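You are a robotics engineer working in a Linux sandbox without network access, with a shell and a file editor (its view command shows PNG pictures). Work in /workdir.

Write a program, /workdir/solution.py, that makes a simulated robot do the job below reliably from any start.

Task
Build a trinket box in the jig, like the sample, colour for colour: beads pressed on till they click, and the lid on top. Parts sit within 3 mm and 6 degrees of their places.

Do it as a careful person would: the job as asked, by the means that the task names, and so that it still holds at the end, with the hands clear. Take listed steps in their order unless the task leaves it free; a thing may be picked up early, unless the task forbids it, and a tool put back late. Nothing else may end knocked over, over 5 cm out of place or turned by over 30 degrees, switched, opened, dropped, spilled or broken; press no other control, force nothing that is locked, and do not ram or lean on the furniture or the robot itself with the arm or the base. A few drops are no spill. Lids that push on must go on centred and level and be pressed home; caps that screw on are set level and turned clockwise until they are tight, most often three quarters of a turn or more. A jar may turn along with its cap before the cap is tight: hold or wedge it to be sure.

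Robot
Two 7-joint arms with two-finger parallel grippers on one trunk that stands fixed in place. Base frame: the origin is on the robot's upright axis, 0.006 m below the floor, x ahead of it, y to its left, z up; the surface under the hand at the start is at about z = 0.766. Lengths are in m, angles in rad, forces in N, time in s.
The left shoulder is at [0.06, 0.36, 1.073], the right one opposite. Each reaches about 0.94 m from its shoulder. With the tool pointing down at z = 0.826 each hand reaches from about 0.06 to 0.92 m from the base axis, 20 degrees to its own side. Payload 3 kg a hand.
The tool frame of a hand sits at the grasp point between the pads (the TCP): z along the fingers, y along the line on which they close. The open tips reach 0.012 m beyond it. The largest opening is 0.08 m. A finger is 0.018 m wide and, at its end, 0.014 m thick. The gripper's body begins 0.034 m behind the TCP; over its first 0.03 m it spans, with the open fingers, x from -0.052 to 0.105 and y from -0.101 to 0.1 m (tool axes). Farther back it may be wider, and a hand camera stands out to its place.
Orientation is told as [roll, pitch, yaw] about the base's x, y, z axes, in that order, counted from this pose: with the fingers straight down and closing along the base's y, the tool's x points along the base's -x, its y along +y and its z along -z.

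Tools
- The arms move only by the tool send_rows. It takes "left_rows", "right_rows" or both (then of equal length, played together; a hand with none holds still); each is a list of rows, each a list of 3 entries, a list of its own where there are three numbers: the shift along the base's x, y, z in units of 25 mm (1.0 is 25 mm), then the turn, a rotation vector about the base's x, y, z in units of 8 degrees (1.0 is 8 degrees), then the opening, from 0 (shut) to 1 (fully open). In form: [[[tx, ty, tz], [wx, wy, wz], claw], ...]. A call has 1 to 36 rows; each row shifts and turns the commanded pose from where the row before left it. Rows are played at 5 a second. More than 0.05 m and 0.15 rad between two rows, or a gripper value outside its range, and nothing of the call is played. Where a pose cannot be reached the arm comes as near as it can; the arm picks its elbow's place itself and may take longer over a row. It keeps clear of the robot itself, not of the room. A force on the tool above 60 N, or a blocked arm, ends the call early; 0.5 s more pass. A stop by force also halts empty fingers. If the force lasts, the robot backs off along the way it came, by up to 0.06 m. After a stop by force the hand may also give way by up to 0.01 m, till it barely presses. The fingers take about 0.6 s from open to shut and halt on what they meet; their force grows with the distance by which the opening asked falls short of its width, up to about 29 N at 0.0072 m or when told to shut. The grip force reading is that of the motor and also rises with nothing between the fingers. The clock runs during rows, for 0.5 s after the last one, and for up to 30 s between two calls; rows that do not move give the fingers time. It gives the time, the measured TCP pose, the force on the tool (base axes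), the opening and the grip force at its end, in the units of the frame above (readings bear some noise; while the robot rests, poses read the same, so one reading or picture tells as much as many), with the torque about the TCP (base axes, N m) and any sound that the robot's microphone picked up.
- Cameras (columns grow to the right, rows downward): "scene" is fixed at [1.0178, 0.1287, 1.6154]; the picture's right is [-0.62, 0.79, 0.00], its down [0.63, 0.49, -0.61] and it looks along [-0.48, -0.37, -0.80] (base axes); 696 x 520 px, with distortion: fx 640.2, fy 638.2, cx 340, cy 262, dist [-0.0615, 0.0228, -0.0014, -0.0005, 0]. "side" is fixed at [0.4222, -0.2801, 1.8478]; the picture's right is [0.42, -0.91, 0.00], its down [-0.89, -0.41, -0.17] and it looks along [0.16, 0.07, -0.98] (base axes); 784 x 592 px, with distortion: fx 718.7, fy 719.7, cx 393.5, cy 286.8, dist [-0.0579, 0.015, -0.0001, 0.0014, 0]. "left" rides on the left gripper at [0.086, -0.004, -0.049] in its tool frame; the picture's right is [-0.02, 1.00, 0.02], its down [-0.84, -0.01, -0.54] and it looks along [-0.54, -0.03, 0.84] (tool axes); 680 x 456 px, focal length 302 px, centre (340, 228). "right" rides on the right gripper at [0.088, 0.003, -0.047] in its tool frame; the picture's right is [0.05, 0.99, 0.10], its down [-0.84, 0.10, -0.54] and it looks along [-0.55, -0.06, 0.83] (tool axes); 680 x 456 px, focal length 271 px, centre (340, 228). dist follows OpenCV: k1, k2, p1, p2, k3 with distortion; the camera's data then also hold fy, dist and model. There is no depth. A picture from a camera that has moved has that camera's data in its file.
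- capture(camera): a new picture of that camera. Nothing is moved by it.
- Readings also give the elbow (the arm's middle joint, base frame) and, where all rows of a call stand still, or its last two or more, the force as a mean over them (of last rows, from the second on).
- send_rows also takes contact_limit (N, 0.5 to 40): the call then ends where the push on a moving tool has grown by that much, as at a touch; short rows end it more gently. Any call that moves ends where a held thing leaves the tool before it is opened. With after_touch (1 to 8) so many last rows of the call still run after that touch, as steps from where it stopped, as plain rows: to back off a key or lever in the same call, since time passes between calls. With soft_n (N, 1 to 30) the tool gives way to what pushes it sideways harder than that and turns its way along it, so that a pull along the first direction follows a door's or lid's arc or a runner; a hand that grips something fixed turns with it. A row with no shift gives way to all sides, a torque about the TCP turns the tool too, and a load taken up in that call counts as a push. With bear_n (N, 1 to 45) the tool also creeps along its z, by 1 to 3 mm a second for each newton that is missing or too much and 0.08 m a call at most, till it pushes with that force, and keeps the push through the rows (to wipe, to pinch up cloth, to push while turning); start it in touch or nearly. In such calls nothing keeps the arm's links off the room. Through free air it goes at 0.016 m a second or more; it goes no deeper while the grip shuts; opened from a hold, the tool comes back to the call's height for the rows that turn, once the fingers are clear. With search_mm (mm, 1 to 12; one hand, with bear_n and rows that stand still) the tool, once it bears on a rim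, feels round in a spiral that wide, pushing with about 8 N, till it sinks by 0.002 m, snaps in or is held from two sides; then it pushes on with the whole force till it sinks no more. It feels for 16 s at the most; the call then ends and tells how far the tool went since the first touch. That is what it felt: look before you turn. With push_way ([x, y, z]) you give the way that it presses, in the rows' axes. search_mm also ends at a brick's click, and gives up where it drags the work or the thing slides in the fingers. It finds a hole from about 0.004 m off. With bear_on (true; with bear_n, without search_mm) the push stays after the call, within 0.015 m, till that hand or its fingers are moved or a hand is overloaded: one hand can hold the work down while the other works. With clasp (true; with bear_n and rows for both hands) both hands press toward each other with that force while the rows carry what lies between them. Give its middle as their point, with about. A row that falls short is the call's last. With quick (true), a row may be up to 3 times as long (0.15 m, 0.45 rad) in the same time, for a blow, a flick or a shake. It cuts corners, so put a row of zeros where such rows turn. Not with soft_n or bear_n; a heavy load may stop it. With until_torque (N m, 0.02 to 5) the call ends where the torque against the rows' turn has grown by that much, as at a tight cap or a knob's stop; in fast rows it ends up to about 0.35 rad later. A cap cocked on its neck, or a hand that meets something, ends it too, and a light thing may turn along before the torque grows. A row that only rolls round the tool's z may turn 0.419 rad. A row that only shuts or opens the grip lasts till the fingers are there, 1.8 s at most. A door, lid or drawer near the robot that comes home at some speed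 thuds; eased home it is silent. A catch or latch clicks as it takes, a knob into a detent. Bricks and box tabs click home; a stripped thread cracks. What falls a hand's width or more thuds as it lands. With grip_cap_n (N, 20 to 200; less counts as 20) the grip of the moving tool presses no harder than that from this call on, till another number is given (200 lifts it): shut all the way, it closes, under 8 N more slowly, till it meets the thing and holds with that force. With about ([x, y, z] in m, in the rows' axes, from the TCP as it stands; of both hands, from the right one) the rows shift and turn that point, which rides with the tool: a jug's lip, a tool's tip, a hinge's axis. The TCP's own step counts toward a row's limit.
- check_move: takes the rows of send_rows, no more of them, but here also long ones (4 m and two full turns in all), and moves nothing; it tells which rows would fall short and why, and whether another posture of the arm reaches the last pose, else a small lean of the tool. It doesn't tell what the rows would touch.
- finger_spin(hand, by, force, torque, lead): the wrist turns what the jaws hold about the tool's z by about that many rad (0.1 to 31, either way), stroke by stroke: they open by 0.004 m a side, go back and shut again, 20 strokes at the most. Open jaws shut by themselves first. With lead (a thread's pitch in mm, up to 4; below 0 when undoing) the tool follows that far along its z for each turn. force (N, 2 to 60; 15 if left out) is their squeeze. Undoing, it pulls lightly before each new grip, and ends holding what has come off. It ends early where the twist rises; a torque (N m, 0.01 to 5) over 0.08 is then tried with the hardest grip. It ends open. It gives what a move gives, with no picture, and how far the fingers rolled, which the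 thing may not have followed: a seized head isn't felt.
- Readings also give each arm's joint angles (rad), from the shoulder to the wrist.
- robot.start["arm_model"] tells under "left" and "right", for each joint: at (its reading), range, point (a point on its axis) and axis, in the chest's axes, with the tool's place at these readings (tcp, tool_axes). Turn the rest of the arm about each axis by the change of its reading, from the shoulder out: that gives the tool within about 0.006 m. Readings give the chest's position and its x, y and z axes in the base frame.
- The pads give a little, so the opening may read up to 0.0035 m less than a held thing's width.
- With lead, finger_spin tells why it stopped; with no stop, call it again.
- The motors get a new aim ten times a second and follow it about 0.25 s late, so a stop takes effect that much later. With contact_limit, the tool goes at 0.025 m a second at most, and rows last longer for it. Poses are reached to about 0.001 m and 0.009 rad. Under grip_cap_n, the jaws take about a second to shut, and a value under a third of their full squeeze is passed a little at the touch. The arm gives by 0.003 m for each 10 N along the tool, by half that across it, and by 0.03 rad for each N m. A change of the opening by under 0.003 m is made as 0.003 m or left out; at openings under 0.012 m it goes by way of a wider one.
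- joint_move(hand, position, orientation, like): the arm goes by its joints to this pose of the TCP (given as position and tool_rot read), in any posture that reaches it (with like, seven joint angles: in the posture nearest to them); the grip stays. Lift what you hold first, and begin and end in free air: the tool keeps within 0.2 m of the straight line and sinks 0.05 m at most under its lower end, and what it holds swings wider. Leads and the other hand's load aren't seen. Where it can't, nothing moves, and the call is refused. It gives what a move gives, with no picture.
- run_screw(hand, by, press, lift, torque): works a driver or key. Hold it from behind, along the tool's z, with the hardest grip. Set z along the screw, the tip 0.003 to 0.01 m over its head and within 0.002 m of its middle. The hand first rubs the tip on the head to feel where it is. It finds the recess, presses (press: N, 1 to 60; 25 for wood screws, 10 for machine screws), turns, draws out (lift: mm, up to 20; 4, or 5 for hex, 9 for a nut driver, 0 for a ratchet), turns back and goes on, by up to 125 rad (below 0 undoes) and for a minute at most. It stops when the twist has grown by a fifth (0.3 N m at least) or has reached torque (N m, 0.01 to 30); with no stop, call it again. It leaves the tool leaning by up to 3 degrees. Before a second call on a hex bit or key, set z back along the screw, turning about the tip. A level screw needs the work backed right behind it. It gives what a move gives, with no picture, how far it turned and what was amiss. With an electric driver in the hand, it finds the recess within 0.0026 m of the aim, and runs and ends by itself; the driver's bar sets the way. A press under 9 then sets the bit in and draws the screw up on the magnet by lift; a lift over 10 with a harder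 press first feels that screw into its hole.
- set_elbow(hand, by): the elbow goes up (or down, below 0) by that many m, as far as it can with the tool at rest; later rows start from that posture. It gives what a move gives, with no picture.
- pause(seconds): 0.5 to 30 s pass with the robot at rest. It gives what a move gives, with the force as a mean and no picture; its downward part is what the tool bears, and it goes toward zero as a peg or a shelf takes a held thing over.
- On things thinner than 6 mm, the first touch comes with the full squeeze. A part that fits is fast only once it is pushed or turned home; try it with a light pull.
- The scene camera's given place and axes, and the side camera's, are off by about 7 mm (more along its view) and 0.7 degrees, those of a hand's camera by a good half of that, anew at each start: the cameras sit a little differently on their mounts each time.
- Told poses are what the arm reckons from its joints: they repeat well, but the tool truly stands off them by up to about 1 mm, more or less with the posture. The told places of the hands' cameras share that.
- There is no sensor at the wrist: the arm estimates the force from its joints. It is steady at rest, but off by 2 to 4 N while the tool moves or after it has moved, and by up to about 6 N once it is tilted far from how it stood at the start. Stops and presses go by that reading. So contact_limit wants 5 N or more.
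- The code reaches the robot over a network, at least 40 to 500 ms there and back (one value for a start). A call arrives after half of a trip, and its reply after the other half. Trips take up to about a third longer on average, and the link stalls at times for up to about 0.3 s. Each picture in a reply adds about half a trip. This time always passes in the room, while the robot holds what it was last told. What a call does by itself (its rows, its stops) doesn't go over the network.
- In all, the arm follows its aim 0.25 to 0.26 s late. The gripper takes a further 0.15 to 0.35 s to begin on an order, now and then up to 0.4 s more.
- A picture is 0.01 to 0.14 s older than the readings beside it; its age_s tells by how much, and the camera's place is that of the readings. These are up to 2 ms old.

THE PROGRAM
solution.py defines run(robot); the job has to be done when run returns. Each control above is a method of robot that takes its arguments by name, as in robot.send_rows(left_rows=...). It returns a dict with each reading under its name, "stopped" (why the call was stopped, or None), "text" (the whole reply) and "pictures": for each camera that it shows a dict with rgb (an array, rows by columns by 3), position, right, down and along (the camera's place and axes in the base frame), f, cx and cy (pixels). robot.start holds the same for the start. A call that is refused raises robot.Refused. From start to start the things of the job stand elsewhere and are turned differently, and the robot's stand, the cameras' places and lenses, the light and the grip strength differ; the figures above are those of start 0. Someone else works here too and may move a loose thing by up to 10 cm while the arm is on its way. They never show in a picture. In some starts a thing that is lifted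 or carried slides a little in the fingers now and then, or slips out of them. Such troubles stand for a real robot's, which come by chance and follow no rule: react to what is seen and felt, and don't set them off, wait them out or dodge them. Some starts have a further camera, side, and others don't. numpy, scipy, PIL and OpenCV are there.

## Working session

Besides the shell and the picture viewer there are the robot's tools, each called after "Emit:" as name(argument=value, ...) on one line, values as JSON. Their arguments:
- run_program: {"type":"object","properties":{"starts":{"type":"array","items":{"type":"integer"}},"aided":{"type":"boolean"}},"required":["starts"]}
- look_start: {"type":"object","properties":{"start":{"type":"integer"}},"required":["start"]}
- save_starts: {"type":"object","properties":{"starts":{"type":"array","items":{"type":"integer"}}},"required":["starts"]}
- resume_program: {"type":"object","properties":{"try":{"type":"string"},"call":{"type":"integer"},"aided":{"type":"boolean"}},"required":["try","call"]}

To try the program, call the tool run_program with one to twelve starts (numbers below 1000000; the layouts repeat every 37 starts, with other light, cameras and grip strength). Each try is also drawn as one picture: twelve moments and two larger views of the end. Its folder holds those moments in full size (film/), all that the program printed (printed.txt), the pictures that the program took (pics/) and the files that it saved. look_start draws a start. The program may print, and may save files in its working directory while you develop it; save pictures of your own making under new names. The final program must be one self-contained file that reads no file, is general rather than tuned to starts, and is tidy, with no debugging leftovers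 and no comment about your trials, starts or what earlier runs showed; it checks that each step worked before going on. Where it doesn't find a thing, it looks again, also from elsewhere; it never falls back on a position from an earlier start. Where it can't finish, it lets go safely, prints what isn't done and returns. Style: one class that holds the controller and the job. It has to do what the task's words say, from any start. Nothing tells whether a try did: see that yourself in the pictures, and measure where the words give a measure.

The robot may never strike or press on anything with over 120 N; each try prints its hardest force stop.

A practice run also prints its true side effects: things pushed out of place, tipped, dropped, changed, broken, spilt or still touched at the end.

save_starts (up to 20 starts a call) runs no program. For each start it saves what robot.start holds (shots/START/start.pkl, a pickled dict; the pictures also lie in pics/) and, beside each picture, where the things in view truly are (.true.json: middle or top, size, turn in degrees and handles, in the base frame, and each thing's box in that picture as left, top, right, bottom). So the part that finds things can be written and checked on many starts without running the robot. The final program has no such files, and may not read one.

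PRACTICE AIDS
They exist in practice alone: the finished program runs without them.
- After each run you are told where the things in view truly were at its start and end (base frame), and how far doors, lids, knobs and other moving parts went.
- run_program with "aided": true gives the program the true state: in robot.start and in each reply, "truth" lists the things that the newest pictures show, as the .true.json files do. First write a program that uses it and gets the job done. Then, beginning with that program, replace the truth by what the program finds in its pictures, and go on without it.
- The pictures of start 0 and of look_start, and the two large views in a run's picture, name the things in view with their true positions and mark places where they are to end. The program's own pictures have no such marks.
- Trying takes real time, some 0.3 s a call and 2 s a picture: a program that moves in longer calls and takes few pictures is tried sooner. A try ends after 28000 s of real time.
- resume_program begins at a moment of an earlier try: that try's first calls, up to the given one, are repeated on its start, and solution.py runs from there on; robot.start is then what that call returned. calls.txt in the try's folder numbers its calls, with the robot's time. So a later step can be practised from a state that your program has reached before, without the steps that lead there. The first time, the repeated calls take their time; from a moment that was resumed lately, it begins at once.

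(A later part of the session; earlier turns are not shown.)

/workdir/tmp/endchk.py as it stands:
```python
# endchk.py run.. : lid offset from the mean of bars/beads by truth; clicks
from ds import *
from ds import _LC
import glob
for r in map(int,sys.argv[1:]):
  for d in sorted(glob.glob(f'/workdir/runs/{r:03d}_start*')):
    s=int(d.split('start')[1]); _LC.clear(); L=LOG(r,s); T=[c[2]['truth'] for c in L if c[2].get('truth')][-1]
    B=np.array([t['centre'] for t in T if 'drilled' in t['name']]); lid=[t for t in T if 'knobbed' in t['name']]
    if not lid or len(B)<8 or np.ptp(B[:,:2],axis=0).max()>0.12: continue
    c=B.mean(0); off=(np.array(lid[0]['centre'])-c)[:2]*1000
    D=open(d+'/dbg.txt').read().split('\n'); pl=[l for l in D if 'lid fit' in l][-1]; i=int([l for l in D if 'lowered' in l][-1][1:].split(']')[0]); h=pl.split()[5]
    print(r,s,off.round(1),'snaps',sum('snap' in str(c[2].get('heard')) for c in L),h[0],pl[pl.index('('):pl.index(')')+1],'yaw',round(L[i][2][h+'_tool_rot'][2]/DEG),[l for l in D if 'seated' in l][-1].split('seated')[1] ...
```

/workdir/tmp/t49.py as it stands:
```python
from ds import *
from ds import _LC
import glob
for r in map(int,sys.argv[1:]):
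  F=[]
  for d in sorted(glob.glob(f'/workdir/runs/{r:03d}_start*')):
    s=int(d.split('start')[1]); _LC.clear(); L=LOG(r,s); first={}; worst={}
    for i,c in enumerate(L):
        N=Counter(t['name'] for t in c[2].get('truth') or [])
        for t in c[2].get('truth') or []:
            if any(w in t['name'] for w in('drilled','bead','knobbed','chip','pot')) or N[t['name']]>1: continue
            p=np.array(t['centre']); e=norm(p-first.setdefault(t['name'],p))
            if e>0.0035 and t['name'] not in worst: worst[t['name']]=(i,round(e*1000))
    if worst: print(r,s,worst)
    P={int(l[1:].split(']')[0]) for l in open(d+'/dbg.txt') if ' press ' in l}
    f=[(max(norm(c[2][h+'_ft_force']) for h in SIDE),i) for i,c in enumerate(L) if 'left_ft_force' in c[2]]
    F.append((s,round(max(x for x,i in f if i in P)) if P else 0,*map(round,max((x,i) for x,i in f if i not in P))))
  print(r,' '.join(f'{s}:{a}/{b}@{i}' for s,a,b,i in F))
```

```bash
cd /workdir; grep -h "With the" runs/024_*/printed.txt | cut -c1-220; cd tmp; python3 endchk.py 24 2>&1 | tail -14; python3 t49.py 24 2>&1 | tail -14
```

```text
With the bead: the right arm was stopped: stopped in row 21 (right han
With the purple bar: the right arm was stopped: stopped in row 11 (rig
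With the plain bar: the bar is not as it was.
With the purple bar: the left arm was stopped: stopped in row 9 (left 
With the purple bar: the bar is not as it was.
With the bead: the right arm was stopped: stopped in row 28 (right han
With the bead: the right arm was stopped: stopped in row 12 (right han
With the bead: the bead is not as it was.
With the bead: the right arm was stopped: stopped in row 8 (right hand
With the bead: the right arm was stopped: stopped in row 6 (right hand
With the purple bar: the bar is not as it was.
24 79 [-0.2 -0.1] snaps 4 r (10, 14, 0, 0) yaw 97  0.93 [-0.3, 0.0, -0.4] 0.0
24 80 [-0.6 -0.4] snaps 4 r (10, 14, 0, 0) yaw 94  0.92 [-0.7, 0.5, -0.7] -0.1
24 81 [0.1 0. ] snaps 4 r (10, 14, 0, 60) yaw 153  0.92 [0.6, -0.0, -0.3] 0.0
24 82 [0.5 1. ] snaps 4 r (10, 14, 0, 30) yaw 120  0.85 [0.5, -0.5, -0.2] 0.0
24 83 [0.1 1.1] snaps 4 r (10, 14, 0, 0) yaw 89  0.89 [0.6, -0.4, -0.5] 0.0
24 84 [-0.5  0.5] snaps 4 r (10, 14, 0, 30) yaw 126  0.92 [0.8, 0.3, -0.3] 0.2
24 85 [ 0.1 -0.4] snaps 4 r (10, 14, 0, 60) yaw 148  0.94 [-0.2, -0.4, -0.4] -0.1
24 86 [-0.4  0.4] snaps 4 r (10, 14, 0, 30) yaw 114  0.92 [0.2, -0.2, -0.5] 0.0
24 87 [ 1.  -0.3] snaps 4 r (10, 14, 0, 30) yaw 117  0.89 [0.3, -1.1, -0.4] 0.1
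24 88 [ 0.5 -0.5] snaps 4 r (10, 14, 0, 0) yaw 83  0.89 [-0.2, -0.7, -0.4] -0.3
24 89 [-0.   0.6] snaps 4 r (10, 14, 0, 0) yaw 96  0.92 [0.0, 0.2, -0.5] 0.1
24 90 [-0.6  0.5] snaps 4 r (10, 14, 0, 0) yaw 83  0.91 [0.1, 0.4, -0.5] -0.2
24 79:37/14@72 80:21/10@161 81:15/9@403 82:31/7@280 83:42/13@197 84:33/14@117 85:7/8@313 86:38/9@118 87:14/10@434 88:40/6@349 89:17/6@310 90:42/9@214
```

```bash
cd /workdir && cat src/h_find.py src/i_plan.py
```

```text
    # ------------------------------------------------------------ the loose parts and the sample

    def solids(self, kind, frame):
        return [(frame @ self.in_metres(middle), half * self.scale) for middle, half in DRAWINGS[kind].solids]

    def standing(self, steps=None):
        """The solids of the jig, of what is built in it, and of the sample."""
        boxes = self.solids('jig', self.jig) + self.solids('floor', self.floor)
        for step in self.built if steps is None else steps:
            boxes += self.solids(step.kind, self.seat_of(step))
        return boxes + ([] if self.sample is None else self.solids('sample', self.sample))

    def measure(self, view, kind, guess, search=8):
        """A thing's pose on a level by its edges, and the share of them that was found."""
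        small = 'bead' in kind
        x, share = fit([(view, DRAWINGS[kind], lambda x: inv(view.frame) @ self.sized(guess @ pose(x[:3], x[3])))],
                       [2.5 * MM, 2.5 * MM, 0.3 * MM, (10 if small else 3) * DEG], search, spacing=1 if small else 2)
        return guess @ pose(x[:3], x[3]), share

    def by_holes(self, view, bar, along=25, across=7):
        """A bar's pose, slid to where its holes show best, and how much darker than their rims they are."""
        grid = level_grid([(-HOLE - along - 5, HOLE + along + 6), (-across - 5, across + 6)], BAR_HEIGHT, 1.0)
        light = np.log(read(view.rgb, project(view, apply(self.sized(bar), grid))).sum(2) + 30)
        rim = (abs(np.hypot(*np.mgrid[-5:6, -5:6]) - 4.6) < 0.5).astype(np.uint8)
        spot = np.maximum(cv2.erode(light, rim) - cv2.blur(light, (3, 3)), 0)[5:-5, 5:-5]
        both = (spot[:-2 * HOLE] + spot[2 * HOLE:]) / 2
        i, j = np.unravel_index(both.argmax(), both.shape)
        return bar @ pose(np.array([i - along, j - across, 0]) * self.scale), both.max()

    def in_sight(self, view, kind, frame):
        """Whether a picture would show a thing at this pose whole and from well above."""
        points = np.vstack([corners(box) for box in self.solids(kind, frame)])
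        return (apart(frame, view.frame) < SIGHT * (view.frame[2, 3] - self.table)
                and read_at(view, view.clear, points).min() > 0.5)

    def bead_in(self, view, guess):
        """A bead's pose, the share of its edges and whether its outline is that of an upright one."""
        at, share = self.measure(view, 'bead', guess)
        tries = [self.measure(view, 'lying bead', guess @ pose(yaw=yaw * DEG), 5) for yaw in range(0, 360, 30) if share < 0.85]
        lying, better = max(tries, key=lambda result: result[1], default=(None, 0))
        return (at, share, True) if better < share + 0.1 else (lying, better, False)

    def hole_in(self, view, bead):
        """How plainly a picture shows a hole in a bead, and the way that it points."""
        middle = bead[:3, 3] + (0, 0, BEAD_RADIUS * self.scale)
        eye = (view.frame[:3, 3] - middle) / norm(view.frame[:3, 3] - middle)

        def plainness(end):
            inner, rim = (apply(self.sized(end), ring(radius, BEAD_HEIGHT / 2)) for radius in (1, 5.2))
            darkness = 1 - read_at(view, view.rgb, inner).sum(1).mean() / (np.percentile(read_at(view, view.rgb, rim).sum(1), 25) + 1)
            on_bead = read_at(view, view.colours['plain'], rim).mean() > 0.7
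            return darkness * on_bead * np.clip(3 * end[:3, 2] @ eye - 1, 0, 1)

        end = max([pose(middle)] + [pose(middle, yaw * DEG, pitch * DEG) for yaw in range(0, 360, 6) for pitch in (82, 90, 98)],
                  key=plainness)
        in_view = read_at(view, blanked(view, self.standing(), MM), corners(self.solids('bead', bead)[0])).min() > 0.5
        return plainness(end) * in_view, end[:3, 2]

    def bar_in(self, view, guess):
        """A bar's pose, the share of its edges and whether its holes point up."""
        at, share = self.measure(view, 'bar', guess)
        slid, depth = self.by_holes(view, at)
        if depth > 0.12:
            return *self.measure(view, 'bar', slid, search=0), True
        at, share = self.measure(view, 'edgewise bar', at)
        beside = apply(self.sized(at), at_height(both_sides(patch(100, 1, (0, 17))), 7))
        return at, share * (read_at(view, view.colours['paper'], beside).mean() > 0.55), False

    def examined(self, view, kind, colour, guess):
        """The part that lies at about this pose, if there is one."""
        if kind == 'lid':
            at, share, upright = *self.measure(view, kind, guess), True
        else:
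            at, share, upright = self.bar_in(view, guess) if kind == 'bar' else self.bead_in(view, guess)
        if share < (0.7 if kind == 'bead' else 0.66) or not self.in_sight(view, kind, at):
            return None
        if colour == 'red':
            top = apply(self.sized(at), at_height(patch(70, 1), BAR_HEIGHT))
            is_pink = pinkness(read_at(view, view.balanced, top)) @ read_at(view, view.colours['red'], top) > 0
            colour = 'pink' if is_pink else 'purple'
        return loose_part(kind, colour, at, upright)

    def parts_in(self, view):
        """The loose parts that a picture shows well."""
        found = []
        area = around(view.frame, SIGHT * (view.frame[2, 3] - self.table) + 0.07)
        for (kind, colour), (pattern, height, turn_step, room, most) in SOUGHT.items():
            boxes = self.standing() + [box for part in found for box in self.solids(part.kind, part.pose)]
            matched = match(view, pattern, area, self.table + height * self.scale, self.scale,
                            np.arange(0, 180, turn_step) * DEG, blanked(view, boxes, MM))
            for _, guess in peaks(matched, 0.62 if kind == 'bead' else 0.5, np.multiply(room, MM), most + 3):
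                guess = raised(guess, -height * self.scale)
                ahead, aside, _ = apply(inv(self.jig), guess[:3, 3])
                if abs(ahead) < 0.22 and abs(aside) < 0.52 and self.in_sight(view, kind, guess):
                    part = self.examined(view, kind, colour, guess)
                    if part and not self.is_among(part, found):
                        found.append(part)
        return found

    def is_among(self, part, others):
        """Whether a part's middle lies in one of the others."""
        return any(self.room_around(other.kind, other.pose, part.pose[None, :3, 3]) < 5 * MM for other in others)

    def stray_in(self, views, kind, colour, near):
        """A part that lies anyhow, also on or against other things, as pictures from several sides show it."""
        pattern, height, turn_step, room, _ = SOUGHT[kind, tone_of(colour)]
        known = [(part, part.pose) for part in self.loose] + [(step, self.seat_of(step)) for step in self.built]
        boxes = self.solids('sample', self.sample) + (self.standing([]) if colour == 'plain' else [])
        for thing, at in known:
            if (thing.kind, tone_of(thing.colour)) == (kind, tone_of(colour)) or (thing.kind, colour) == ('lid', 'plain'):
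                boxes += self.solids(thing.kind, at)
        masks = [blanked(view, boxes, 2 * MM) for view in views]
        seeds = [seed for (view, mask), z in product(zip(views, masks), (0.01, 0.045, 0.08))
                 for _, seed in peaks(match(view, pattern, around(near, 0.17), self.table + z, self.scale,
                                            np.arange(0, 180, 2 * turn_step) * DEG, mask), 0.2, np.multiply(room, MM), 2)]
        if not seeds:
            return None
        tilts = {'bar': (25, 0), 'bead': (0, 0), 'lid': (20, 20)}[kind]
        score, at = match_in_space(views, masks, pattern, self.scale, seeds, np.r_[0.012, 0.012, 0.02, np.radians((10, *tilts))])
        dbg('stray', kind, colour, score, at[:3, 3], yaw_of(at) / DEG, tilt_of(at) / DEG)
        if score < (0.7 if kind == 'lid' else 0.33) or not 0 < at[2, 3] - self.table < 0.11 or apply(inv(self.jig), at[:3, 3])[0] > 0.125:
            return None
        return loose_part(kind, colour, at @ pose((0, 0, -height * self.scale)), astray=True)

    def is_gone(self, view, part):
        """Whether a picture shows bare paper where a part was."""
        points = apply(self.sized(part.pose), at_height(patch(9 if part.kind == 'bead' else 100, 3), 9))
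        seen = read_at(view, blanked(view, self.standing(), MM), points)
        return seen.mean() > 0.3 and read_at(view, view.colours['paper'], points) @ seen > 0.25 * seen.sum()

    def notice(self, view):
        """Bring the list of loose parts up to date with a picture; gives those that it shows."""
        found = self.parts_in(view)
        self.loose = found + [part for part in self.loose if not self.is_among(part, found)
                              and not (self.in_sight(view, part.kind, part.pose) and self.is_gone(view, part))]
        return found

    def forget(self, part):
        self.loose = [other for other in self.loose if other is not part]

    def sample_in(self, view):
        """The sample's pose by one picture, and the share of its edges that bear it out."""
        matched = match(view, SAMPLE_PATTERN, WORK_AREA, self.table + (CARD + 74) * self.scale, self.scale,
                        np.arange(0, 180, 5) * DEG, step=3 * MM)
        return max([self.measure(view, 'sample', raised(guess, -74 * self.scale) @ pose(yaw=turn), search=12)
                    for _, guess in peaks(matched, 0.45, (0.1, 0.1), 2) for turn in (0, np.pi / 2)],
                   key=lambda result: result[1], default=(None, 0.0))

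    def layer_votes(self, view):
        """For each layer of the sample and each colour: how much of it a picture shows on the sample's sides."""
        votes = np.zeros((len(COLOURS), len(COLOURS)))
        for layer, side in product(range(len(COLOURS)), (-1, 1)):
            bar = self.sample @ self.in_metres(bar_seat(layer, side))
            face = apply(self.sized(bar), at_height(patch(64, 1, (0, side * BAR_WIDTH / 2)), BAR_HEIGHT / 2))
            to_eye = view.frame[:3, 3] - face.mean(0)
            if side * bar[:3, 1] @ to_eye > 0.3 * norm(to_eye):
                seen = {name: read_at(view, view.colours[name] * view.clear, face) for name in ('red', 'plain', 'green')}
                pink = pinkness(read_at(view, view.balanced, face)) > 0.3
                seen.update(pink=seen['red'] * pink, purple=seen['red'] * ~pink)
                votes[layer] += [seen[colour].mean() for colour in COLOURS]
        return votes

    def read_sample(self, views):
        """Find the sample, look at its sides, and give the colours of its layers from the bottom up."""
        sightings = [self.sample_in(view) for view in views]
        self.sample = max(sightings, key=lambda result: result[1])[0]
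        if self.sample is None:
            return None
        hand = 'left' if self.sample[1, 3] > self.jig[1, 3] else 'right'
        ahead = bearing(hand, self.sample[:3, 3])
        facing = ahead + wrapped(yaw_of(self.sample) - ahead, np.pi / 2)
        close = []
        for turn in (0, 90, -90, 20, 70):
            yaw = facing + SIDE[hand] * turn * DEG
            foot = apply(pose(self.sample[:3, 3], yaw), (-0.05, 0, 0.02))
            close.append(self.look_at(hand, foot, tool_pose(foot, yaw, -8 * DEG), 0.15))
            sightings.append(self.sample_in(close[-1]))
            self.sample, share = max(sightings, key=lambda result: result[1])
            votes = sum(self.layer_votes(view) for view in close)
            *_, (second, _), (first, order) = sorted((votes[range(len(order)), order].sum(), order)
                                                     for order in permutations(range(len(COLOURS))))
            dbg('sample', share, self.sample[:3, 3], votes)
            if share > 0.5 and first - second > 1.3:
                return [COLOURS[index] for index in order]
        return None

    def survey(self, hand, asides=(0.0, 0.16, 0.31)):
        """Pictures of a hand's side of the table."""
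        points = [apply(self.jig, (-0.085, SIDE[hand] * aside, 0)) for aside in asides]
        return [self.look_at(hand, point, tool_pose(point, yaw_of(self.jig), 12 * DEG), 0.23) for point in points]

    def looks_round(self, hand, point, lean, height):
        """Pictures of a point from four sides, taken as they are asked for."""
        yaws = bearing(hand, point) - SIDE[hand] * np.radians((-80, 10, 95, 180))
        now = swing_and_turn(hand, self.aim[hand])[1]
        for yaw in yaws if abs(yaws[0] - now) < abs(yaws[-1] - now) else yaws[::-1]:
            yield self.look_at(hand, point, tool_pose(point, yaw, lean * DEG), height)

    def clutter_in(self, views):
        """Points on whatever stands behind the jig: all that no picture shows as bare paper, and the table's back."""
        strip = level_grid([(0.105, BACK + 0.04), (-0.55, 0.22)], 0, 5 * MM)
        grid, paper = apply(self.jig, strip), False
        for view in views:
            seen = read(view.colours['paper'] * view.clear, project(view, grid))
            seen *= norm(grid - view.frame[:3, 3], axis=2) < 2.4 * (view.frame[2, 3] - self.table)
            paper |= cv2.erode(seen, np.ones((3, 3))) > 0.5
        taken = (~paper | (strip[..., 0] > BACK)).astype(np.uint8)
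        feet = grid[::2, ::2][cv2.morphologyEx(taken, cv2.MORPH_OPEN, np.ones((7, 7)), borderValue=0)[::2, ::2] > 0]
        return np.vstack([feet + (0, 0, z) for z in np.linspace(0.01, CLUTTER_HEIGHT, 5)])

    # ------------------------------------------------------------ planning
    # A plan tells which hand comes down on which part and how (take), and what is done then (action).

    def obstacles(self, near, but=None, steps=None):
        """Points on everything around a pose, except on one loose part; now, or after some steps."""
        boxes = self.standing(steps) + self.solids('label', pose(self.sample[:3, 3], wrapped(yaw_of(self.sample), np.pi)))
        boxes += [box for part in self.loose if part is not but for box in self.solids(part.kind, part.pose)]
        points = np.vstack([filled([(middle, half + MM) for middle, half in boxes if half[2] > MM]), self.clutter])
        return points[norm(points - near[:3, 3], axis=1) < 0.3]

    def room_around(self, kind, frame, points):
        return clearance(self.solids(kind, pose()), apply(inv(frame), points))

    def effort(self, hand, tool, gap, points):
        """The cost of having the tool at a pose."""
        cost = strain(hand, tool)
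        if cost == np.inf or apply(tool, HAND_CORNERS)[:, 2].min() - abs(tool[2, 1]) * gap / 2 < self.table:
            return np.inf
        cost += 4 * sum(apart(tool, other) < 0.01 and norm(turn_between(tool, other)) < 12 * DEG for other in self.blocked)
        return cost + crowding(hand_room(hand, tool, gap, points))

    def hold(self, part, hand, grip, points, skews=((0, 0),)):
        """The best way for a hand to have this grip on a loose part: the tool's pose and the opening."""
        best, spot = NO_WAY, grip.tool[:3, 3]
        for (yaw, roll), turn in product(np.radians(skews), np.radians(grip.turns)):
            tool = part.pose @ pose(yaw=turn) @ pose(spot, yaw, 0, roll) @ shifted(grip.tool, -spot)
            skewness = 0.2 * (abs(yaw) + abs(roll)) / DEG
            least = strain(hand, tool) + skewness
            if least >= best.cost or yaw and self.room_around(part.kind, tool @ inv(grip.tool), points) < 2 * MM:
                continue
            width = (GRIP_WIDTH[part.kind] * self.scale + 0.02 * abs(np.sin(yaw)) + 0.012 * abs(np.sin(roll))) / np.cos(yaw)
            for spare, tightness in ((0.014, 0), (0.008, 0.5), (0.004, 2)):
                if least + tightness < best.cost:
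                    cost = tightness + skewness + self.effort(hand, tool, width + spare, points)
                    best = cheapest([best, Record(cost=cost, tool=tool, opening=width + spare, part=tool @ inv(grip.tool))])
        return best

    def around_seat(self, step):
        """The obstacles around a seat; a bead's own dowel is none."""
        seat = self.seat_of(step)
        points = self.obstacles(seat)
        if step.kind == 'bead':
            local = apply(inv(seat), points)
            points = points[(local[:, 2] > 2 * MM) & (norm(local[:, :2], axis=1) > 0.01)]
        return points

    def fitting(self, step, hand, grip, points):
        """The best way to bring a part to its seat with this grip: its turn and roll, and how far it slides by itself."""
        seat, best = self.seat_of(step), NO_WAY
        entry = self.entry_height(step)
        opening = GRIP_WIDTH[step.kind] * self.scale + RELEASE
        for roll, turn in product(ROLLS[step.kind], grip.turns):
            tilt = pose(yaw=turn * DEG, roll=roll * DEG)
            if roll:
                slides = [entry - TIP_DEPTH]
            else:
                slides = np.arange(0, max(MM, entry - 0.014), 3 * MM) if step.kind == 'bar' else [0.0]
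            for slide in slides:
                tool = raised(seat, slide) @ tilt @ grip.tool
                cost = max(strain(hand, tool), strain(hand, raised(tool, entry + HOVER - slide)))
                cost += 100 * slide + 0.4 * abs(roll) + (20 if roll else 0)
                if cost < best.cost:
                    cost += self.effort(hand, tool, opening, points) - strain(hand, tool)
                    best = cheapest([best, Record(cost=cost, tilt=tilt, slide=slide, rolled=bool(roll))])
        return best

    def fittings(self, step):
        """All hands and grips with which a step can be done, the best first."""
        points = self.around_seat(step)
        ways = [(hand, grip, self.fitting(step, hand, grip, points)) for hand in SIDE for grip in GRIPS[step.kind]]
        return ranked(Record(cost=grip.cost + way.cost, hand=hand, grip=grip, way=way) for hand, grip, way in ways)

    def takings(self, part, points, grips, most):
        """The best few hands and grips with which a part can be taken up."""
        best = []
        for grip, hand in product(ranked(grips), SIDE):
            if len(best) < most or grip.cost < best[-1].cost:
                take = self.hold(part, hand, grip, points, SKEWS[part.kind])
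                best = ranked(best + [Record(cost=grip.cost + take.cost, part=part, hand=hand, grip=grip, take=take)])[:most]
        return best

    def direct_plan(self, part, points, fittings):
        """The best plan that brings a part straight to its seat."""
        best = NO_WAY
        for option in fittings:
            extra = option.cost - fittings[0].cost
            if extra < min(best.cost, DETOUR):
                take = self.hold(part, option.hand, option.grip, points)
                best = cheapest([best, Record(cost=extra + take.cost, action='fit', part=part, hand=option.hand,
                                              grip=option.grip, take=take, way=option.way)])
        return best

    def onward_plan(self, part, points, fittings):
        """The best plan for a part without moving it elsewhere first: to fit it, or to turn it the right way up."""
        if part.astray:
            return NO_WAY
        if part.upright:
            return self.direct_plan(part, points, fittings)
        return Record(**vars(cheapest(self.takings(part, points, TURNING_GRIPS[part.kind], 1))), action='turn')

    def free_places(self, part):
        """Poses on the paper where a part would have room, each with the obstacles around it."""
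        points = np.vstack([self.obstacles(self.jig @ pose((0, aside, 0)), part) for aside in (-0.2, 0.2)])
        grid = apply(self.jig, level_grid(PAPER, 0, 0.01))
        room = np.minimum(cKDTree(points[:, :2]).query(grid[..., :2])[0], 0.08) - 0.1 * norm(grid - part.pose[:3, 3], axis=2)
        room -= 0.1 * abs(apply(inv(self.jig), grid)[..., 0] + 0.09)
        for _, spot in peaks((grid, room + 1, 0 * room), 0.5, (0.035, 0.035), 24):
            near = points[norm(points - spot[:3, 3], axis=1) < 0.25]
            for yaw in {'bead': [0], 'lying bead': range(0, 360, 45)}.get(shape_of(part), range(0, 180, 15)):
                place = spot @ pose(yaw=yaw * DEG)
                outline = np.vstack([corners(box) for box in self.solids(part.kind, inv(self.jig) @ place)])
                if outline[:, 0].min() > PAPER[0][0] - 0.012 and self.room_around(part.kind, place, near) > 0.012:
                    yield place, near

    def relay_plan(self, part, points, fittings):
        """The best plan that lays a part down elsewhere, where it is easy to go on with."""
        best, takings = NO_WAY, self.takings(part, points, MOVING_GRIPS[shape_of(part)], 8)
        for place, near in self.free_places(part) if takings else ():
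            moved = loose_part(part.kind, part.colour, place, part.upright)
            onward = min(self.onward_plan(moved, near, fittings[:8]).cost, 3 * DETOUR)
            for option in takings:
                cost = DETOUR + onward + option.cost
                if cost < best.cost:
                    put = self.hold(moved, option.hand, option.grip, near)
                    best = cheapest([best, Record(**dict(vars(option), cost=cost + put.cost), action='lay', put=put)])
            if best.cost < DETOUR + takings[0].cost + 1:
                break
        return best

    def dragging_plan(self, part, points, fittings):
        """The best plan that draws a bar, with the shut fingertips on its top, to where it is easy to go on with."""
        near = cKDTree(points[:, :2])
        axis = apply(self.sized(part.pose), np.outer(np.linspace(-50, 50, 51), (1, 0, 0)))
        later = self.obstacles(part.pose, part, self.steps[:WALL_STEPS]) if part.astray else points

        def outlook(shift):
            rooms = [near.query((axis + share * shift)[:, :2])[0].min() for share in np.linspace(0, 1, 12)]
            before, after = (apply(inv(self.jig), axis + by)[:, 0] for by in (0, shift))
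            if min(rooms) < min(rooms[0] - MM, 0.011) or after.min() < PAPER[0][0] or after.max() > max(before.max(), 0.085):
                return NO_WAY
            moved = loose_part(part.kind, part.colour, shifted(part.pose, shift), part.upright)
            onward = min(self.onward_plan(moved, later, fittings[:8]).cost,
                         3 * DETOUR - 100 * self.room_around(part.kind, raised(moved.pose, 0.05), later))
            return Record(cost=1.5 * DETOUR + onward + 10 * (norm(shift) + abs(shift @ part.pose[:3, 1])), shift=shift)

        best = NO_WAY
        for option in ranked(outlook(length * pose(yaw=yaw_of(part.pose) + way * DEG)[:3, 0])
                             for way, length in product(range(0, 360, 20), (0.025, 0.05, 0.08, 0.115)))[:8]:
            if option.cost + 2 < best.cost:
                best = cheapest([best, self.stroke(part, points[points[:, 2] > self.table + 8 * MM], option.shift, option.cost)])
        return best

    def stroke(self, part, points, shift, least_cost):
        """The best hand and path that draw a bar by a shift. They touch it on its trailing half, lest it tip over."""
        best, trailing = NO_WAY, -3 * shift @ part.pose[:3, 1] / norm(shift)
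        for lean, offset, yaw, hand in product((12, 28, 50), (0, -25, 25, -45, 45), range(0, 360, 18), SIDE):
            spot = np.multiply((offset, trailing, BAR_HEIGHT if part.upright else BAR_WIDTH), self.scale)
            start = part.pose @ tool_pose(spot, yaw * DEG, lean * DEG) @ pose((0.009, 0, -0.012))
            path = [shifted(raised(start, -4 * MM), share * shift) for share in (0, 0.5, 1)]
            cost = least_cost + 0.03 * lean + 0.1 * abs(offset)
            for tool in [start] + path:
                cost += self.effort(hand, tool, 0, points) if cost < best.cost else 0
            best = cheapest([best, Record(cost=cost, action='drag', part=part, hand=hand, take=Record(tool=start, opening=0),
                                          path=path, shift=shift)])
        return best

    def plan_for(self, parts, fittings):
        """The best plan for any of these parts; the roundabout ones are only sought when they may be better."""
        cases = [(part, self.obstacles(part.pose, part)) for part in parts]
        plans = [self.onward_plan(part, points, fittings) for part, points in cases]
        if cheapest(plans).cost > DETOUR:
            plans += [self.relay_plan(part, points, fittings) for part, points in cases]
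        if cheapest(plans).cost > 2 * DETOUR:
            plans += [self.dragging_plan(part, points, fittings) for part, points in cases if self.can_slide(part)]
        return ranked(plans)

    def can_slide(self, part):
        """Whether a part is a bar that lies on the table, and not in or on the box."""
        axis = apply(inv(self.floor) @ self.sized(part.pose), at_height(patch(2 * HOLE, 1), 0))
        return part.kind == 'bar' and axis[:, 2].max() < 4 * MM and abs(axis[:, :2]).max(1).min() > 0.06

    def gets_walled_in(self, part):
        """Whether no hand could get at a part once the walls stand."""
        points = self.obstacles(part.pose, part, self.steps[:WALL_STEPS])
        return (apart(part.pose, self.jig) < 0.13 and cheapest(self.takings(part, points, MOVING_GRIPS[part.kind], 1)).cost > DETOUR
                and (part.kind != 'bar' or self.dragging_plan(part, points, []).cost > 5 * DETOUR))

    def spare_place(self):
        """The best way to lay the held part on the table; the last centimetre is left to the touch."""
        held, best = self.held, NO_WAY
        for place, near in self.free_places(loose_part(held.kind, held.colour, self.tool(held.hand) @ held.pose)):
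            hovering = loose_part(held.kind, held.colour, raised(place, 0.01))
            best = cheapest([best, self.hold(hovering, held.hand, self.present_grip(), near + (0, 0, 0.01))])
            if best.cost < 1:
                break
        if best is NO_WAY:
            raise Mishap(f'there is no room to lay the {held.kind} down')
        return Record(part=raised(best.part, -0.01), opening=best.opening)

    def present_grip(self):
        return Record(tool=inv(self.held.pose), turns=GRIPS[self.held.kind][0].turns)
```

```bash
cd /workdir && cat src/j_work.py src/m_job.py
```

```text
    # ------------------------------------------------------------ handling parts

    def reach_for(self, plan):
        """Bring the fingers down to a part, making sure on the way that it is still there."""
        hand, part, tool = plan.hand, plan.part, plan.take.tool
        self.claw[hand] = plan.take.opening / FULL_GAP
        self.travel(hand, raised(tool, 0.09))
        if self.lower(hand, raised(tool, 0.03)) > 3 * MM or self.is_gone(self.look(hand), part):
            raise Mishap(f'the {part.kind} is not as it was')
        if self.lower(hand, tool) > (7 if part.astray else 3) * MM or apart(self.tool(hand), tool) > 4 * MM:
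            self.blocked.append(tool)
            raise Mishap(f'something was in the way to the {part.kind}')

    def take(self, plan):
        """Take a part and lift it."""
        hand, part = plan.hand, plan.part
        self.reach_for(plan)
        self.set_gap(hand, 0)
        dbg('gap', self.gap(hand), 'tool err', (self.tool(hand) - plan.take.tool)[:3, 3] * 1000)
        if not -5 * MM < self.gap(hand) - GRIP_WIDTH[part.kind] * self.scale < (1 if plan.action == 'fit' else 5) * MM:
            self.set_gap(hand, plan.take.opening)
            raise Mishap(f'the fingers missed the {part.kind}')
        self.held = Record(hand=hand, kind=part.kind, colour=part.colour, upright=part.upright or bool(plan.grip.laid),
                           pose=inv(self.tool(hand)) @ plan.take.tool @ inv((plan.grip.laid or plan.grip).tool))
        self.forget(part)
        self.rise(hand, self.safe_height(self.aim[hand]))
        self.check_grip(self.look(hand), unsure=True)

    def drag(self, plan):
        self.reach_for(plan)
        for tool in plan.path:
            self.move(plan.hand, tool, 5 * MM, rest=1)
            dbg('stroke', ((self.tool(plan.hand) - tool)[:3, 3] * 1000).round(1), self.state[plan.hand + '_ft_force'])
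        plan.part.pose, plan.part.astray = shifted(plan.part.pose, plan.shift), False
        self.rise(plan.hand)

    def hand_over(self):
        """Pass an edgewise bar to the other hand, which takes it a quarter turn further round, and so with its holes up."""
        held, grip = self.held, TURNING_GRIPS['bar'][0]
        giver, taker = held.hand, OTHER[held.hand]

        def tools(yaw):
            axis = pose((self.jig[0, 3] - 0.11, 0, self.table + 0.17), yaw)
            roll = SIDE[taker] * np.cos(yaw) * 45 * DEG
            return (axis @ pose(roll=roll) @ pose((0, 0, -BAR_WIDTH / 2 * self.scale)) @ inv(held.pose),
                    axis @ pose(roll=-roll) @ pose((0, 0, -BAR_HEIGHT / 2 * self.scale), np.pi) @ grip.tool)

        giving, taking = min(tools(0), tools(np.pi), key=lambda pair: strain(giver, pair[0]) + strain(taker, pair[1]))
        self.carry(giving)
        try:
            self.claw[taker] = 0.4
            self.move(taker, taking @ pose((0, 0, -0.1)), 0.036)
            self.move(taker, taking, 0.012)
            self.set_gap(taker, 0)
            dbg('handover', self.gap(taker), self.state[taker + '_ft_force'], (self.tool(taker) - taking)[:3, 3] * 1000)
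            if -3 * MM < self.gap(taker) - BAR_WIDTH * self.scale < MM:
                held.hand, held.pose, held.upright = taker, inv(grip.tool), True
        finally:
            empty = self.working = OTHER[held.hand]
            self.set_gap(empty, 0.032)
            self.move(empty, self.aim[empty] @ pose((0, 0, -0.08)))
            self.change_to(held.hand)

    def safe_height(self, tool):
        """The least height over the table at which the tool and the held part, over this place, clear everything."""
        held, points = self.held, self.obstacles(tool)
        sag = tool[2, 3] - min(corners(box)[:, 2].min() for box in self.solids(held.kind, tool @ held.pose))
        points, height = points[points[:, 2] > self.table + CARRY_HEIGHT], sag + CARRY_HEIGHT + 0.08
        while height > sag + CARRY_HEIGHT + MM:
            lower = within_reach(held.hand, raised(tool, self.table + height - 0.008 - tool[2, 3]))
            if min(hand_room(held.hand, lower, 0.016, points), self.room_around(held.kind, lower @ held.pose, points)) < 0.011:
                break
            height -= 0.008
        return height

    def carry(self, to, via=()):
        """Carry the held part to a pose, no higher than the things on the way demand, so that it cannot fall far."""
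        hand, start = self.held.hand, self.aim[self.held.hand]
        stops = [raised(tool, start[2, 3] - tool[2, 3]) for tool in (start, *via, to)]
        path = [tool for a, b in zip(stops, stops[1:]) for tool in glide(hand, a, b, 0.022)]
        heights = maximum_filter1d([self.safe_height(tool) for tool in path], 3)
        heights = np.minimum(np.maximum.accumulate(heights), np.maximum.accumulate(heights[::-1])[::-1])
        rows = np.arange(len(path))
        heights = (heights - 0.02 * abs(rows - rows[:, None])).max(1)
        path = [within_reach(hand, raised(tool, self.table + height - tool[2, 3])) for tool, height in zip(path, heights)]
        self.go(hand, glide(hand, start, path[0], 0.02) + path[1:] + glide(hand, path[-1], to, 0.016), 2)

    def let_go(self, opening):
        hand, self.held = self.held.hand, None
        self.set_gap(hand, opening)
        self.rise(hand)

    def grip_in(self, view, guess, play):
        """The held part's pose in the tool's frame by its edges, and the share of them that was found."""
        held, to_camera = self.held, inv(self.mount[self.held.hand])
        drawing = DRAWINGS['held lid' if held.kind == 'lid' else shape_of(held)]
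        x, share = fit([(view, drawing, lambda x: to_camera @ self.sized(guess @ pose(x[:3], *x[3:])))],
                       PLAY[held.kind] * play, search=10 * play, spacing=0.7 if held.kind == 'bead' else 1.5)
        return guess @ pose(x[:3], *x[3:]), share

    def check_grip(self, view, unsure=False):
        """Measure how the held part sits between the fingers; what it hides is then left out of the picture."""
        held = self.held
        if self.gap(held.hand) < 5 * MM:
            raise Mishap(f'the {held.kind} slipped out')
        at, share = self.grip_in(view, held.pose, 1)
        if unsure or share < 0.7:
            guesses = [(held.pose, 3)]
            if shape_of(held) == 'bar':
                guesses.append((inv(view.tool) @ self.by_holes(view, view.tool @ at, 20, 1)[0], 1))
                guesses += [(pose((0, 0, out * MM), pitch=pitch * DEG) @ held.pose, 2)
                            for out, pitch in product((0, -5, 5), (0, -8, 8, -16, 16)) if share < 0.55]
            other, better = max((self.grip_in(view, *guess) for guess in guesses), key=lambda result: result[1])
            if better > share + 0.04:
                at, share = other, better
        change = inv(held.pose) @ at
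        dbg('in hand', round(share, 2), (change[:3, 3] * 1000).round(2), (Rotation.from_matrix(change[:3, :3]).as_rotvec() / DEG).round(2))
        if share > 0.6:
            held.pose = at
        view.in_front += [(middle, half + 2 * MM) for middle, half in self.solids(held.kind, inv(self.mount[held.hand]) @ held.pose)]
        return share > 0.6

    def check_floor(self, view):
        """Measure where the floor lies in the jig."""
        drawing = assembled([(DRAWINGS['floor'], pose())] + [(bar_drawing(drilled=False) if step.kind == 'bar'
                                                              else DRAWINGS[step.kind], step.seat) for step in self.built])
        guess = raised(self.floor, self.table - self.floor[2, 3])
        x, share = fit([(view, drawing, lambda x: inv(view.frame) @ self.sized(guess @ pose(x[:3], x[3])))],
                       [1.2 * MM, 1.2 * MM, 0.4 * MM, 0.7 * DEG], search=8)
        dbg('floor', round(share, 2), (x[:3] * 1000).round(2), round(x[3] / DEG, 2))
        if share > 0.4:
            self.floor = guess @ pose(x[:3], x[3])

    def check_both(self):
        """Measure the held part and the floor in one picture. True if the part looks as it should."""
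        view = self.look(self.held.hand)
        measured = self.check_grip(view)
        self.check_floor(view)
        return measured

    def put_down(self, put):
        """Lay the held part on the table."""
        held = self.held
        above = put.part @ inv(held.pose)
        self.carry(raised(above, self.table + self.safe_height(above) - above[2, 3]))
        self.check_grip(self.look(held.hand))
        self.lower(held.hand, put.part @ inv(held.pose))
        self.loose.append(loose_part(held.kind, held.colour, put.part, held.upright))
        self.let_go(put.opening)

    # ------------------------------------------------------------ fitting parts

    def tool_over(self, step, way, height, aside=(0, 0)):
        """The tool's pose that has the held part at a height over its seat."""
        return self.seat_of(step) @ pose((*np.multiply(aside, MM), height)) @ way.tilt @ inv(self.held.pose)

    def height_over(self, step):
        """How far the held part, at its higher end, is over its seat."""
        reach = 0 if step.kind == 'bead' else HOLE * self.scale
        ends = apply(self.tool(self.held.hand) @ self.held.pose, [(-reach, 0, 0), (reach, 0, 0)])
        return ends[:, 2].max() - self.seat_of(step)[2, 3]

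    def refitted(self, step, plan):
        """The planned way to the seat, or a new one if the part sits otherwise in the fingers."""
        tool = inv(self.held.pose)
        if norm((tool - plan.grip.tool)[:3, 3]) < 3 * MM and norm(turn_between(tool, plan.grip.tool)) < 3 * DEG:
            return plan.way
        way = self.fitting(step, plan.hand, self.present_grip(), self.around_seat(step))
        dbg('refit', way.cost, plan.way.cost)
        if way.cost > plan.way.cost + DETOUR:
            raise Mishap(f'the {step.kind} sits badly in the fingers')
        return way

    def round_the_box(self, hand, to):
        """Poses that lead a bead to its corner outside of the walls, so that it cannot fall into the box."""
        start, end = (complex(*(tool - self.floor)[:2, 3]) for tool in (self.aim[hand], to))
        sweep, straight = np.angle(end / start), glide(hand, self.aim[hand], to, 0.01)
        count = int(abs(sweep) / (50 * DEG))
        spots = [(share, 0.11 * np.exp(1j * (np.angle(start) + share * sweep))) for share in np.arange(1, count + 1) / (count + 0.7)]
        return [shifted(tool, (spot.real, spot.imag, 0) + (self.floor - tool)[:3, 3])
                for share, spot in spots for tool in [straight[int(share * len(straight))]]]

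    def try_on(self, step, plan, aside):
        """Line the held part up over its seat and lower it as far as the hand goes along. True if it went on."""
        hand, entry = plan.hand, self.entry_height(step)
        for _ in range(3):
            way = self.refitted(step, plan)
            self.move(hand, self.tool_over(step, way, entry + HOVER), 8 * MM, rest=3)
            self.check_both()
            dbg('hover off', ((self.tool(hand) - self.tool_over(step, way, entry + HOVER))[:3, 3] * 1000).round(2))
            if apart(self.tool(hand), self.tool_over(step, way, 0)) < 1.2 * MM:
                break
        depth = TIP_DEPTH if way.rolled else 2 * TIP_DEPTH
        self.move(hand, self.tool_over(step, way, entry + HOVER / 2, aside), rest=1)
        self.lower(hand, self.tool_over(step, way, entry - depth, aside), 2 * MM)
        self.check_grip(self.look(hand))
        dbg('entered', round((self.height_over(step) - entry + depth) * 1000, 1), self.state[hand + '_ft_force'], bool(self.state['stopped']))
        if self.height_over(step) > entry - depth / 2 + MM / 2:
            return False
        if not way.rolled:
            self.lower(hand, raised(self.aim[hand], (way.slide or -2 * MM) - self.height_over(step)))
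            dbg('lowered', round(self.height_over(step) * 1000, 1), way.slide, self.state[hand + '_ft_force'], bool(self.state['stopped']))
        return step.kind != 'lid' or self.height_over(step) < 2.5 * MM

    def install(self, step, plan):
        """Bring the held part to its seat, let it go, and make sure that it sits there."""
        hand, entry = plan.hand, self.entry_height(step)
        self.clicked = False
        above = within_reach(hand, self.tool_over(step, self.refitted(step, plan), entry + 0.016), 0)
        self.carry(above, self.round_the_box(hand, above) if step.kind == 'bead' else ())
        if not self.check_both() and step.kind == 'bar':
            raise Mishap('the bar sits badly in the fingers')
        for aside in FEELERS:
            if self.try_on(step, plan, aside):
                break
            self.move(hand, raised(self.aim[hand], max(0, entry - self.height_over(step)) + 0.012), 8 * MM)
            self.check_both()
        else:
            self.blocked.append(self.tool(hand))
            raise Mishap(f'the {step.kind} would not go on')
        self.let_go(GRIP_WIDTH[step.kind] * self.scale + RELEASE)
        if not self.is_seated(hand, step):
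            raise Mishap(f'the {step.kind} is not in its place')

    def is_seated(self, hand, step):
        """Look, from another side too if need be, whether a part lies in its place."""
        ahead = bearing(hand, self.floor[:3, 3])
        for yaw in (yaw_of(self.aim[hand]), ahead + 60 * DEG, ahead - 60 * DEG):
            middle = (self.floor[:3, 3] + self.seat_of(step)[:3, 3]) / 2 + (0, 0, 0.02)
            view = self.look_at(hand, middle, tool_pose(middle, yaw, 12 * DEG), 0.155)
            self.check_floor(view)
            view.in_front += [(inv(view.frame) @ frame, half) for frame, half in self.standing()]
            seat = self.seat_of(step)
            at, share = self.measure(view, step.kind, raised(seat, 1.5 * MM) if step.kind == 'bead' else seat, search=6)
            dbg('seated', round(share, 2), ((inv(seat) @ at)[:3, 3] * 1000).round(1), round(yaw_of(inv(seat) @ at) / DEG, 1))
            if share > (0.55 if step.kind == 'bead' else 0.66) and apart(at, seat) < 2.6 * MM and self.has_colour(view, step, seat):
                return True
        return False

    def has_colour(self, view, part, at):
        """Whether a picture shows a part's main colour at this pose."""
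        ((colour, points, _), *_), height, *_ = SOUGHT[part.kind, tone_of(part.colour)]
        return read_at(view, view.colours[colour], apply(self.sized(at), at_height(points, height))).mean() > 0.6

    def press(self, step):
        """Press on a bead with the shut fingertips, harder and harder, until it clicks. True if it did."""
        middle, points = apply(self.sized(self.seat_of(step)), (0, 0, 10)), self.around_seat(step)

        def cost(hand, tool):
            turn = norm(turn_between(self.aim[hand], tool)) if hand == self.working else 10
            return self.effort(hand, tool, 0, points) + 10 * (np.pi - tilt_of(tool)) + 0.3 * turn

        hand, tool = min(((hand, tool_pose(middle, yaw * DEG, lean * DEG) @ pose((0, 0, -0.012 - 8 * self.scale)))
                          for hand, yaw, lean in product(SIDE, range(0, 360, 15), range(-20, 31, 5))), key=lambda way: cost(*way))
        self.claw[hand] = 0.0
        self.travel(hand, raised(tool, 0.02))
        self.move(hand, raised(tool, 6 * MM), 8 * MM)
        unloaded = self.state[hand + '_ft_force'][2]
        for _ in range(18):
            off = (self.tool(hand) - tool)[:3, 3]
            dbg('press', (off * 1000).round(1), self.state[hand + '_ft_force'], self.clicked, hand, round(180 - tilt_of(tool) / DEG))
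            if self.clicked or self.state[hand + '_ft_force'][2] - unloaded > PRESS or off[2] < -4 * MM:
                break
            self.follow(hand, [shifted(self.aim[hand], (-off[0], -off[1], -3 * MM))], 1)
        self.move(hand, raised(tool, 0.012), 8 * MM, rest=0)
        self.rise(hand)
        if off[2] < -4 * MM:
            raise Mishap('the bead is not on its dowel')
        return self.clicked

    # ------------------------------------------------------------ the job

    def missing(self):
        """The kinds and colours of the parts that are neither fitted nor known to lie somewhere."""
        needed, known = (Counter((part.kind, part.colour) for part in parts) for parts in (self.steps, self.built + self.loose))
        return list(needed - known)

    def search_around(self, hand, point):
        """Look at a place from one side after another until no part is missing; failing that, seek strays there.

        A bead on the walls can look like one on the table behind them, so it is in doubt until it is seen twice.
        """
        views, sure, seen = [], list(self.loose), []
        for view in self.looks_round(hand, np.r_[point[:2], self.table], 0, 0.2):
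            views.append(view)
            found = self.notice(view)
            sure += [part for part in found if part.kind != 'bead' or self.is_among(part, seen)]
            seen += found
            in_doubt = [part for part in self.loose if not self.is_among(part, sure)]
            if not (in_doubt or self.missing()):
                return
        for bead in in_doubt:
            self.forget(bead)
        for kind, colour in self.missing():
            self.loose += filter(None, [self.stray_in(views, kind, colour, pose(point))])
        if ('bead', None) in self.missing():
            self.loose += in_doubt

    def search(self):
        """Search one place after another until no part is missing."""
        for ahead, aside in ((-0.03, 0), (-0.05, -0.17), (-0.05, -0.35), (-0.05, 0.15), (-0.08, 0.3)):
            if self.missing():
                self.search_around('left' if aside > 0 else 'right', apply(self.jig, (ahead, aside, 0)))

    def find_hole(self, hand, bead, view):
        """Tell how a bead lies: by a picture from above if it looks round in that and nothing was upset, else from all sides."""
        views = [view]
        if self.had_mishap or self.measure(view, 'bead', bead.pose)[1] < 0.85:
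            views += self.looks_round(hand, bead.pose[:3, 3], -25, TRAVEL_HEIGHT)
        roundness = min(sorted(self.measure(view, 'bead', bead.pose)[1] for view in views)[-2:])
        plainness, way = max((self.hole_in(view, bead.pose) for view in views), key=lambda result: result[0])
        dbg('hole', plainness, roundness, way)
        bead.pose, bead.upright = pose(bead.pose[:3, 3], np.arctan2(-way[1], -way[0])), plainness < 0.2 and roundness > 0.82

    def seen_closely(self, plan):
        """The part of a plan, as a close look shows it."""
        part, point = plan.part, plan.part.pose[:3, 3]
        for turn in (0, 180, 90):
            view = self.look_at(plan.hand, point, tool_pose(point, yaw_of(plan.take.tool) + turn * DEG, 18 * DEG))
            for found in self.notice(view):
                if found.kind == part.kind and apart(found.pose, part.pose) < 0.013:
                    if found.kind == 'bead':
                        self.find_hole(plan.hand, found, view)
                    return found
            if not any(other is part for other in self.loose):
                break
        self.forget(part)
        self.search_around(plan.hand, point)
        return None

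    def next_plan(self, step):
        """The plan for the next thing that a step needs, checked by a close look; None if that shows a change."""
        fittings = self.fittings(step)
        parts = [part for part in self.loose if alike(part, step)]
        strays = [part for part in self.loose if part.astray]
        neighbours = [other for other in self.loose if not alike(other, step) and any(apart(other.pose, part.pose) < 0.08 for part in parts)]
        plans = self.plan_for(strays, []) or self.plan_for(parts, fittings) or self.plan_for(neighbours, [])
        if not plans:
            raise DeadEnd(f'no {name_of(step)} can be ' + ('taken' if parts else 'found'))
        plan = min(plans, key=lambda plan: plan.cost + 10 * apart(plan.part.pose, self.seat_of(step)))
        if plan.part.astray:
            return plan
        part = self.seen_closely(plan)
        return part and next(iter(self.plan_for([part], fittings if alike(part, step) else [])), None)

    def work_on(self, step):
        """Do the next thing that a step needs. True when its part is in place."""
        if not any(alike(part, step) for part in self.loose):
            self.search()
        plan = self.next_plan(step)
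        if plan is None:
            return False
        dbg('plan', len(self.built), name_of(plan.part), plan.action, plan.hand, plan.action != 'drag' and plan.grip.name, round(plan.cost, 1), plan.part.pose[:2, 3], plan.part.upright, plan.part.astray, plan.action == 'fit' and plan.way.rolled)
        if plan.action == 'drag':
            self.drag(plan)
            return False
        self.take(plan)
        if plan.action == 'fit':
            self.install(step, plan)
            return True
        if plan.action == 'turn' and not self.held.upright:
            self.hand_over()
        self.put_down(plan.put if plan.action == 'lay' else self.spare_place())
        return False

    def free_hand(self):
        """Lay down what a hand still holds, and raise it."""
        hand = self.held.hand if self.held else self.working
        self.change_to(hand)
        self.follow(hand, [], 2)
        if self.held and self.gap(hand) > 5 * MM:
            self.rise(hand, self.safe_height(self.aim[hand]))
            self.put_down(self.spare_place())
        self.held = None
        self.rise(hand)

    def recover(self, step):
        """After a mishap: get the hand free and look how things lie. True if the step's part is in its place."""
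        hand, place = self.working, self.tool(self.working)
        self.free_hand()
        self.loose = [part for part in self.loose if not part.astray]
        if apart(place, self.seat_of(step)) < 0.07 and self.is_seated(hand, step):
            return True
        self.search_around(hand, place[:3, 3])
        self.search()
        return False

    def do_step(self, step):
        """Get a step's part into its place, and a bead pressed on, whatever mishaps there are on the way."""
        upset, dead_ends = False, 0
        for _ in range(MOST_TRIES):
            try:
                in_place = upset and self.recover(step)
                upset = False
                if in_place or self.work_on(step):
                    if step.kind == 'bead' and not (self.clicked or self.press(step) or self.press(step)):
                        print('Not done: a bead was pressed hard but did not click.')
                    return True
            except Mishap as mishap:
                print(f'With the {name_of(step)}: {str(mishap)[:90]}.')
                dbg('MISHAP', mishap)
                upset = self.had_mishap = True
                dead_ends += isinstance(mishap, DeadEnd)
                if dead_ends > 1:
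                    break
        return False

    def prepare(self):
        """Calibrate both hands, find the parts, and list the steps by the sample."""
        self.find_jig('left')
        views = self.survey('left')
        order = self.read_sample(views)
        self.find_jig('right')
        views += self.survey('right')
        self.clutter = self.clutter_in(views)
        order = order or self.read_sample(views + self.survey('right', [0.45]) + self.survey('left', [0.24, 0.45]))
        if not order:
            raise Mishap('the sample could not be read')
        self.steps = [Record(kind='bar', colour=colour, seat=bar_seat(layer, side))
                      for layer, colour in enumerate(order) for side in (-1, 1)]
        self.steps += [Record(kind='bead', colour=None, seat=seat) for seat in BEAD_SEATS]
        self.steps += [Record(kind='lid', colour=None, seat=LID_SEAT)]
        for view in views:
            self.notice(view)
        self.search()
        dbg(order, [(p.kind, p.colour) for p in self.loose])
        for part in self.loose:
            part.astray |= self.gets_walled_in(part)

    def assemble(self):
        """Do the steps in their order; nothing can be built on a wall that lacks a bar."""
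        for step in self.steps:
            if self.do_step(step):
                self.built.append(step)
            elif step.kind == 'bar':
                break
        lacking = Counter(map(name_of, self.steps)) - Counter(map(name_of, self.built))
        print('Not done: the box lacks ' + ', '.join(lacking.elements()) + '.' if lacking else 'All parts are in their places.')

    def build(self):
        try:
            self.prepare()
            self.assemble()
        except Mishap as mishap:
            print(f'Not done: nothing is built, as {mishap}.')
        for hand in sorted(SIDE, key=lambda hand: hand != self.working):
            try:
                if self.held:
                    self.free_hand()
                self.park(hand)
            except Mishap as mishap:
                print(f'Not done: the {hand} hand is not clear, as {mishap}.')


def run(robot):
    BoxBuilder(robot).build()
```

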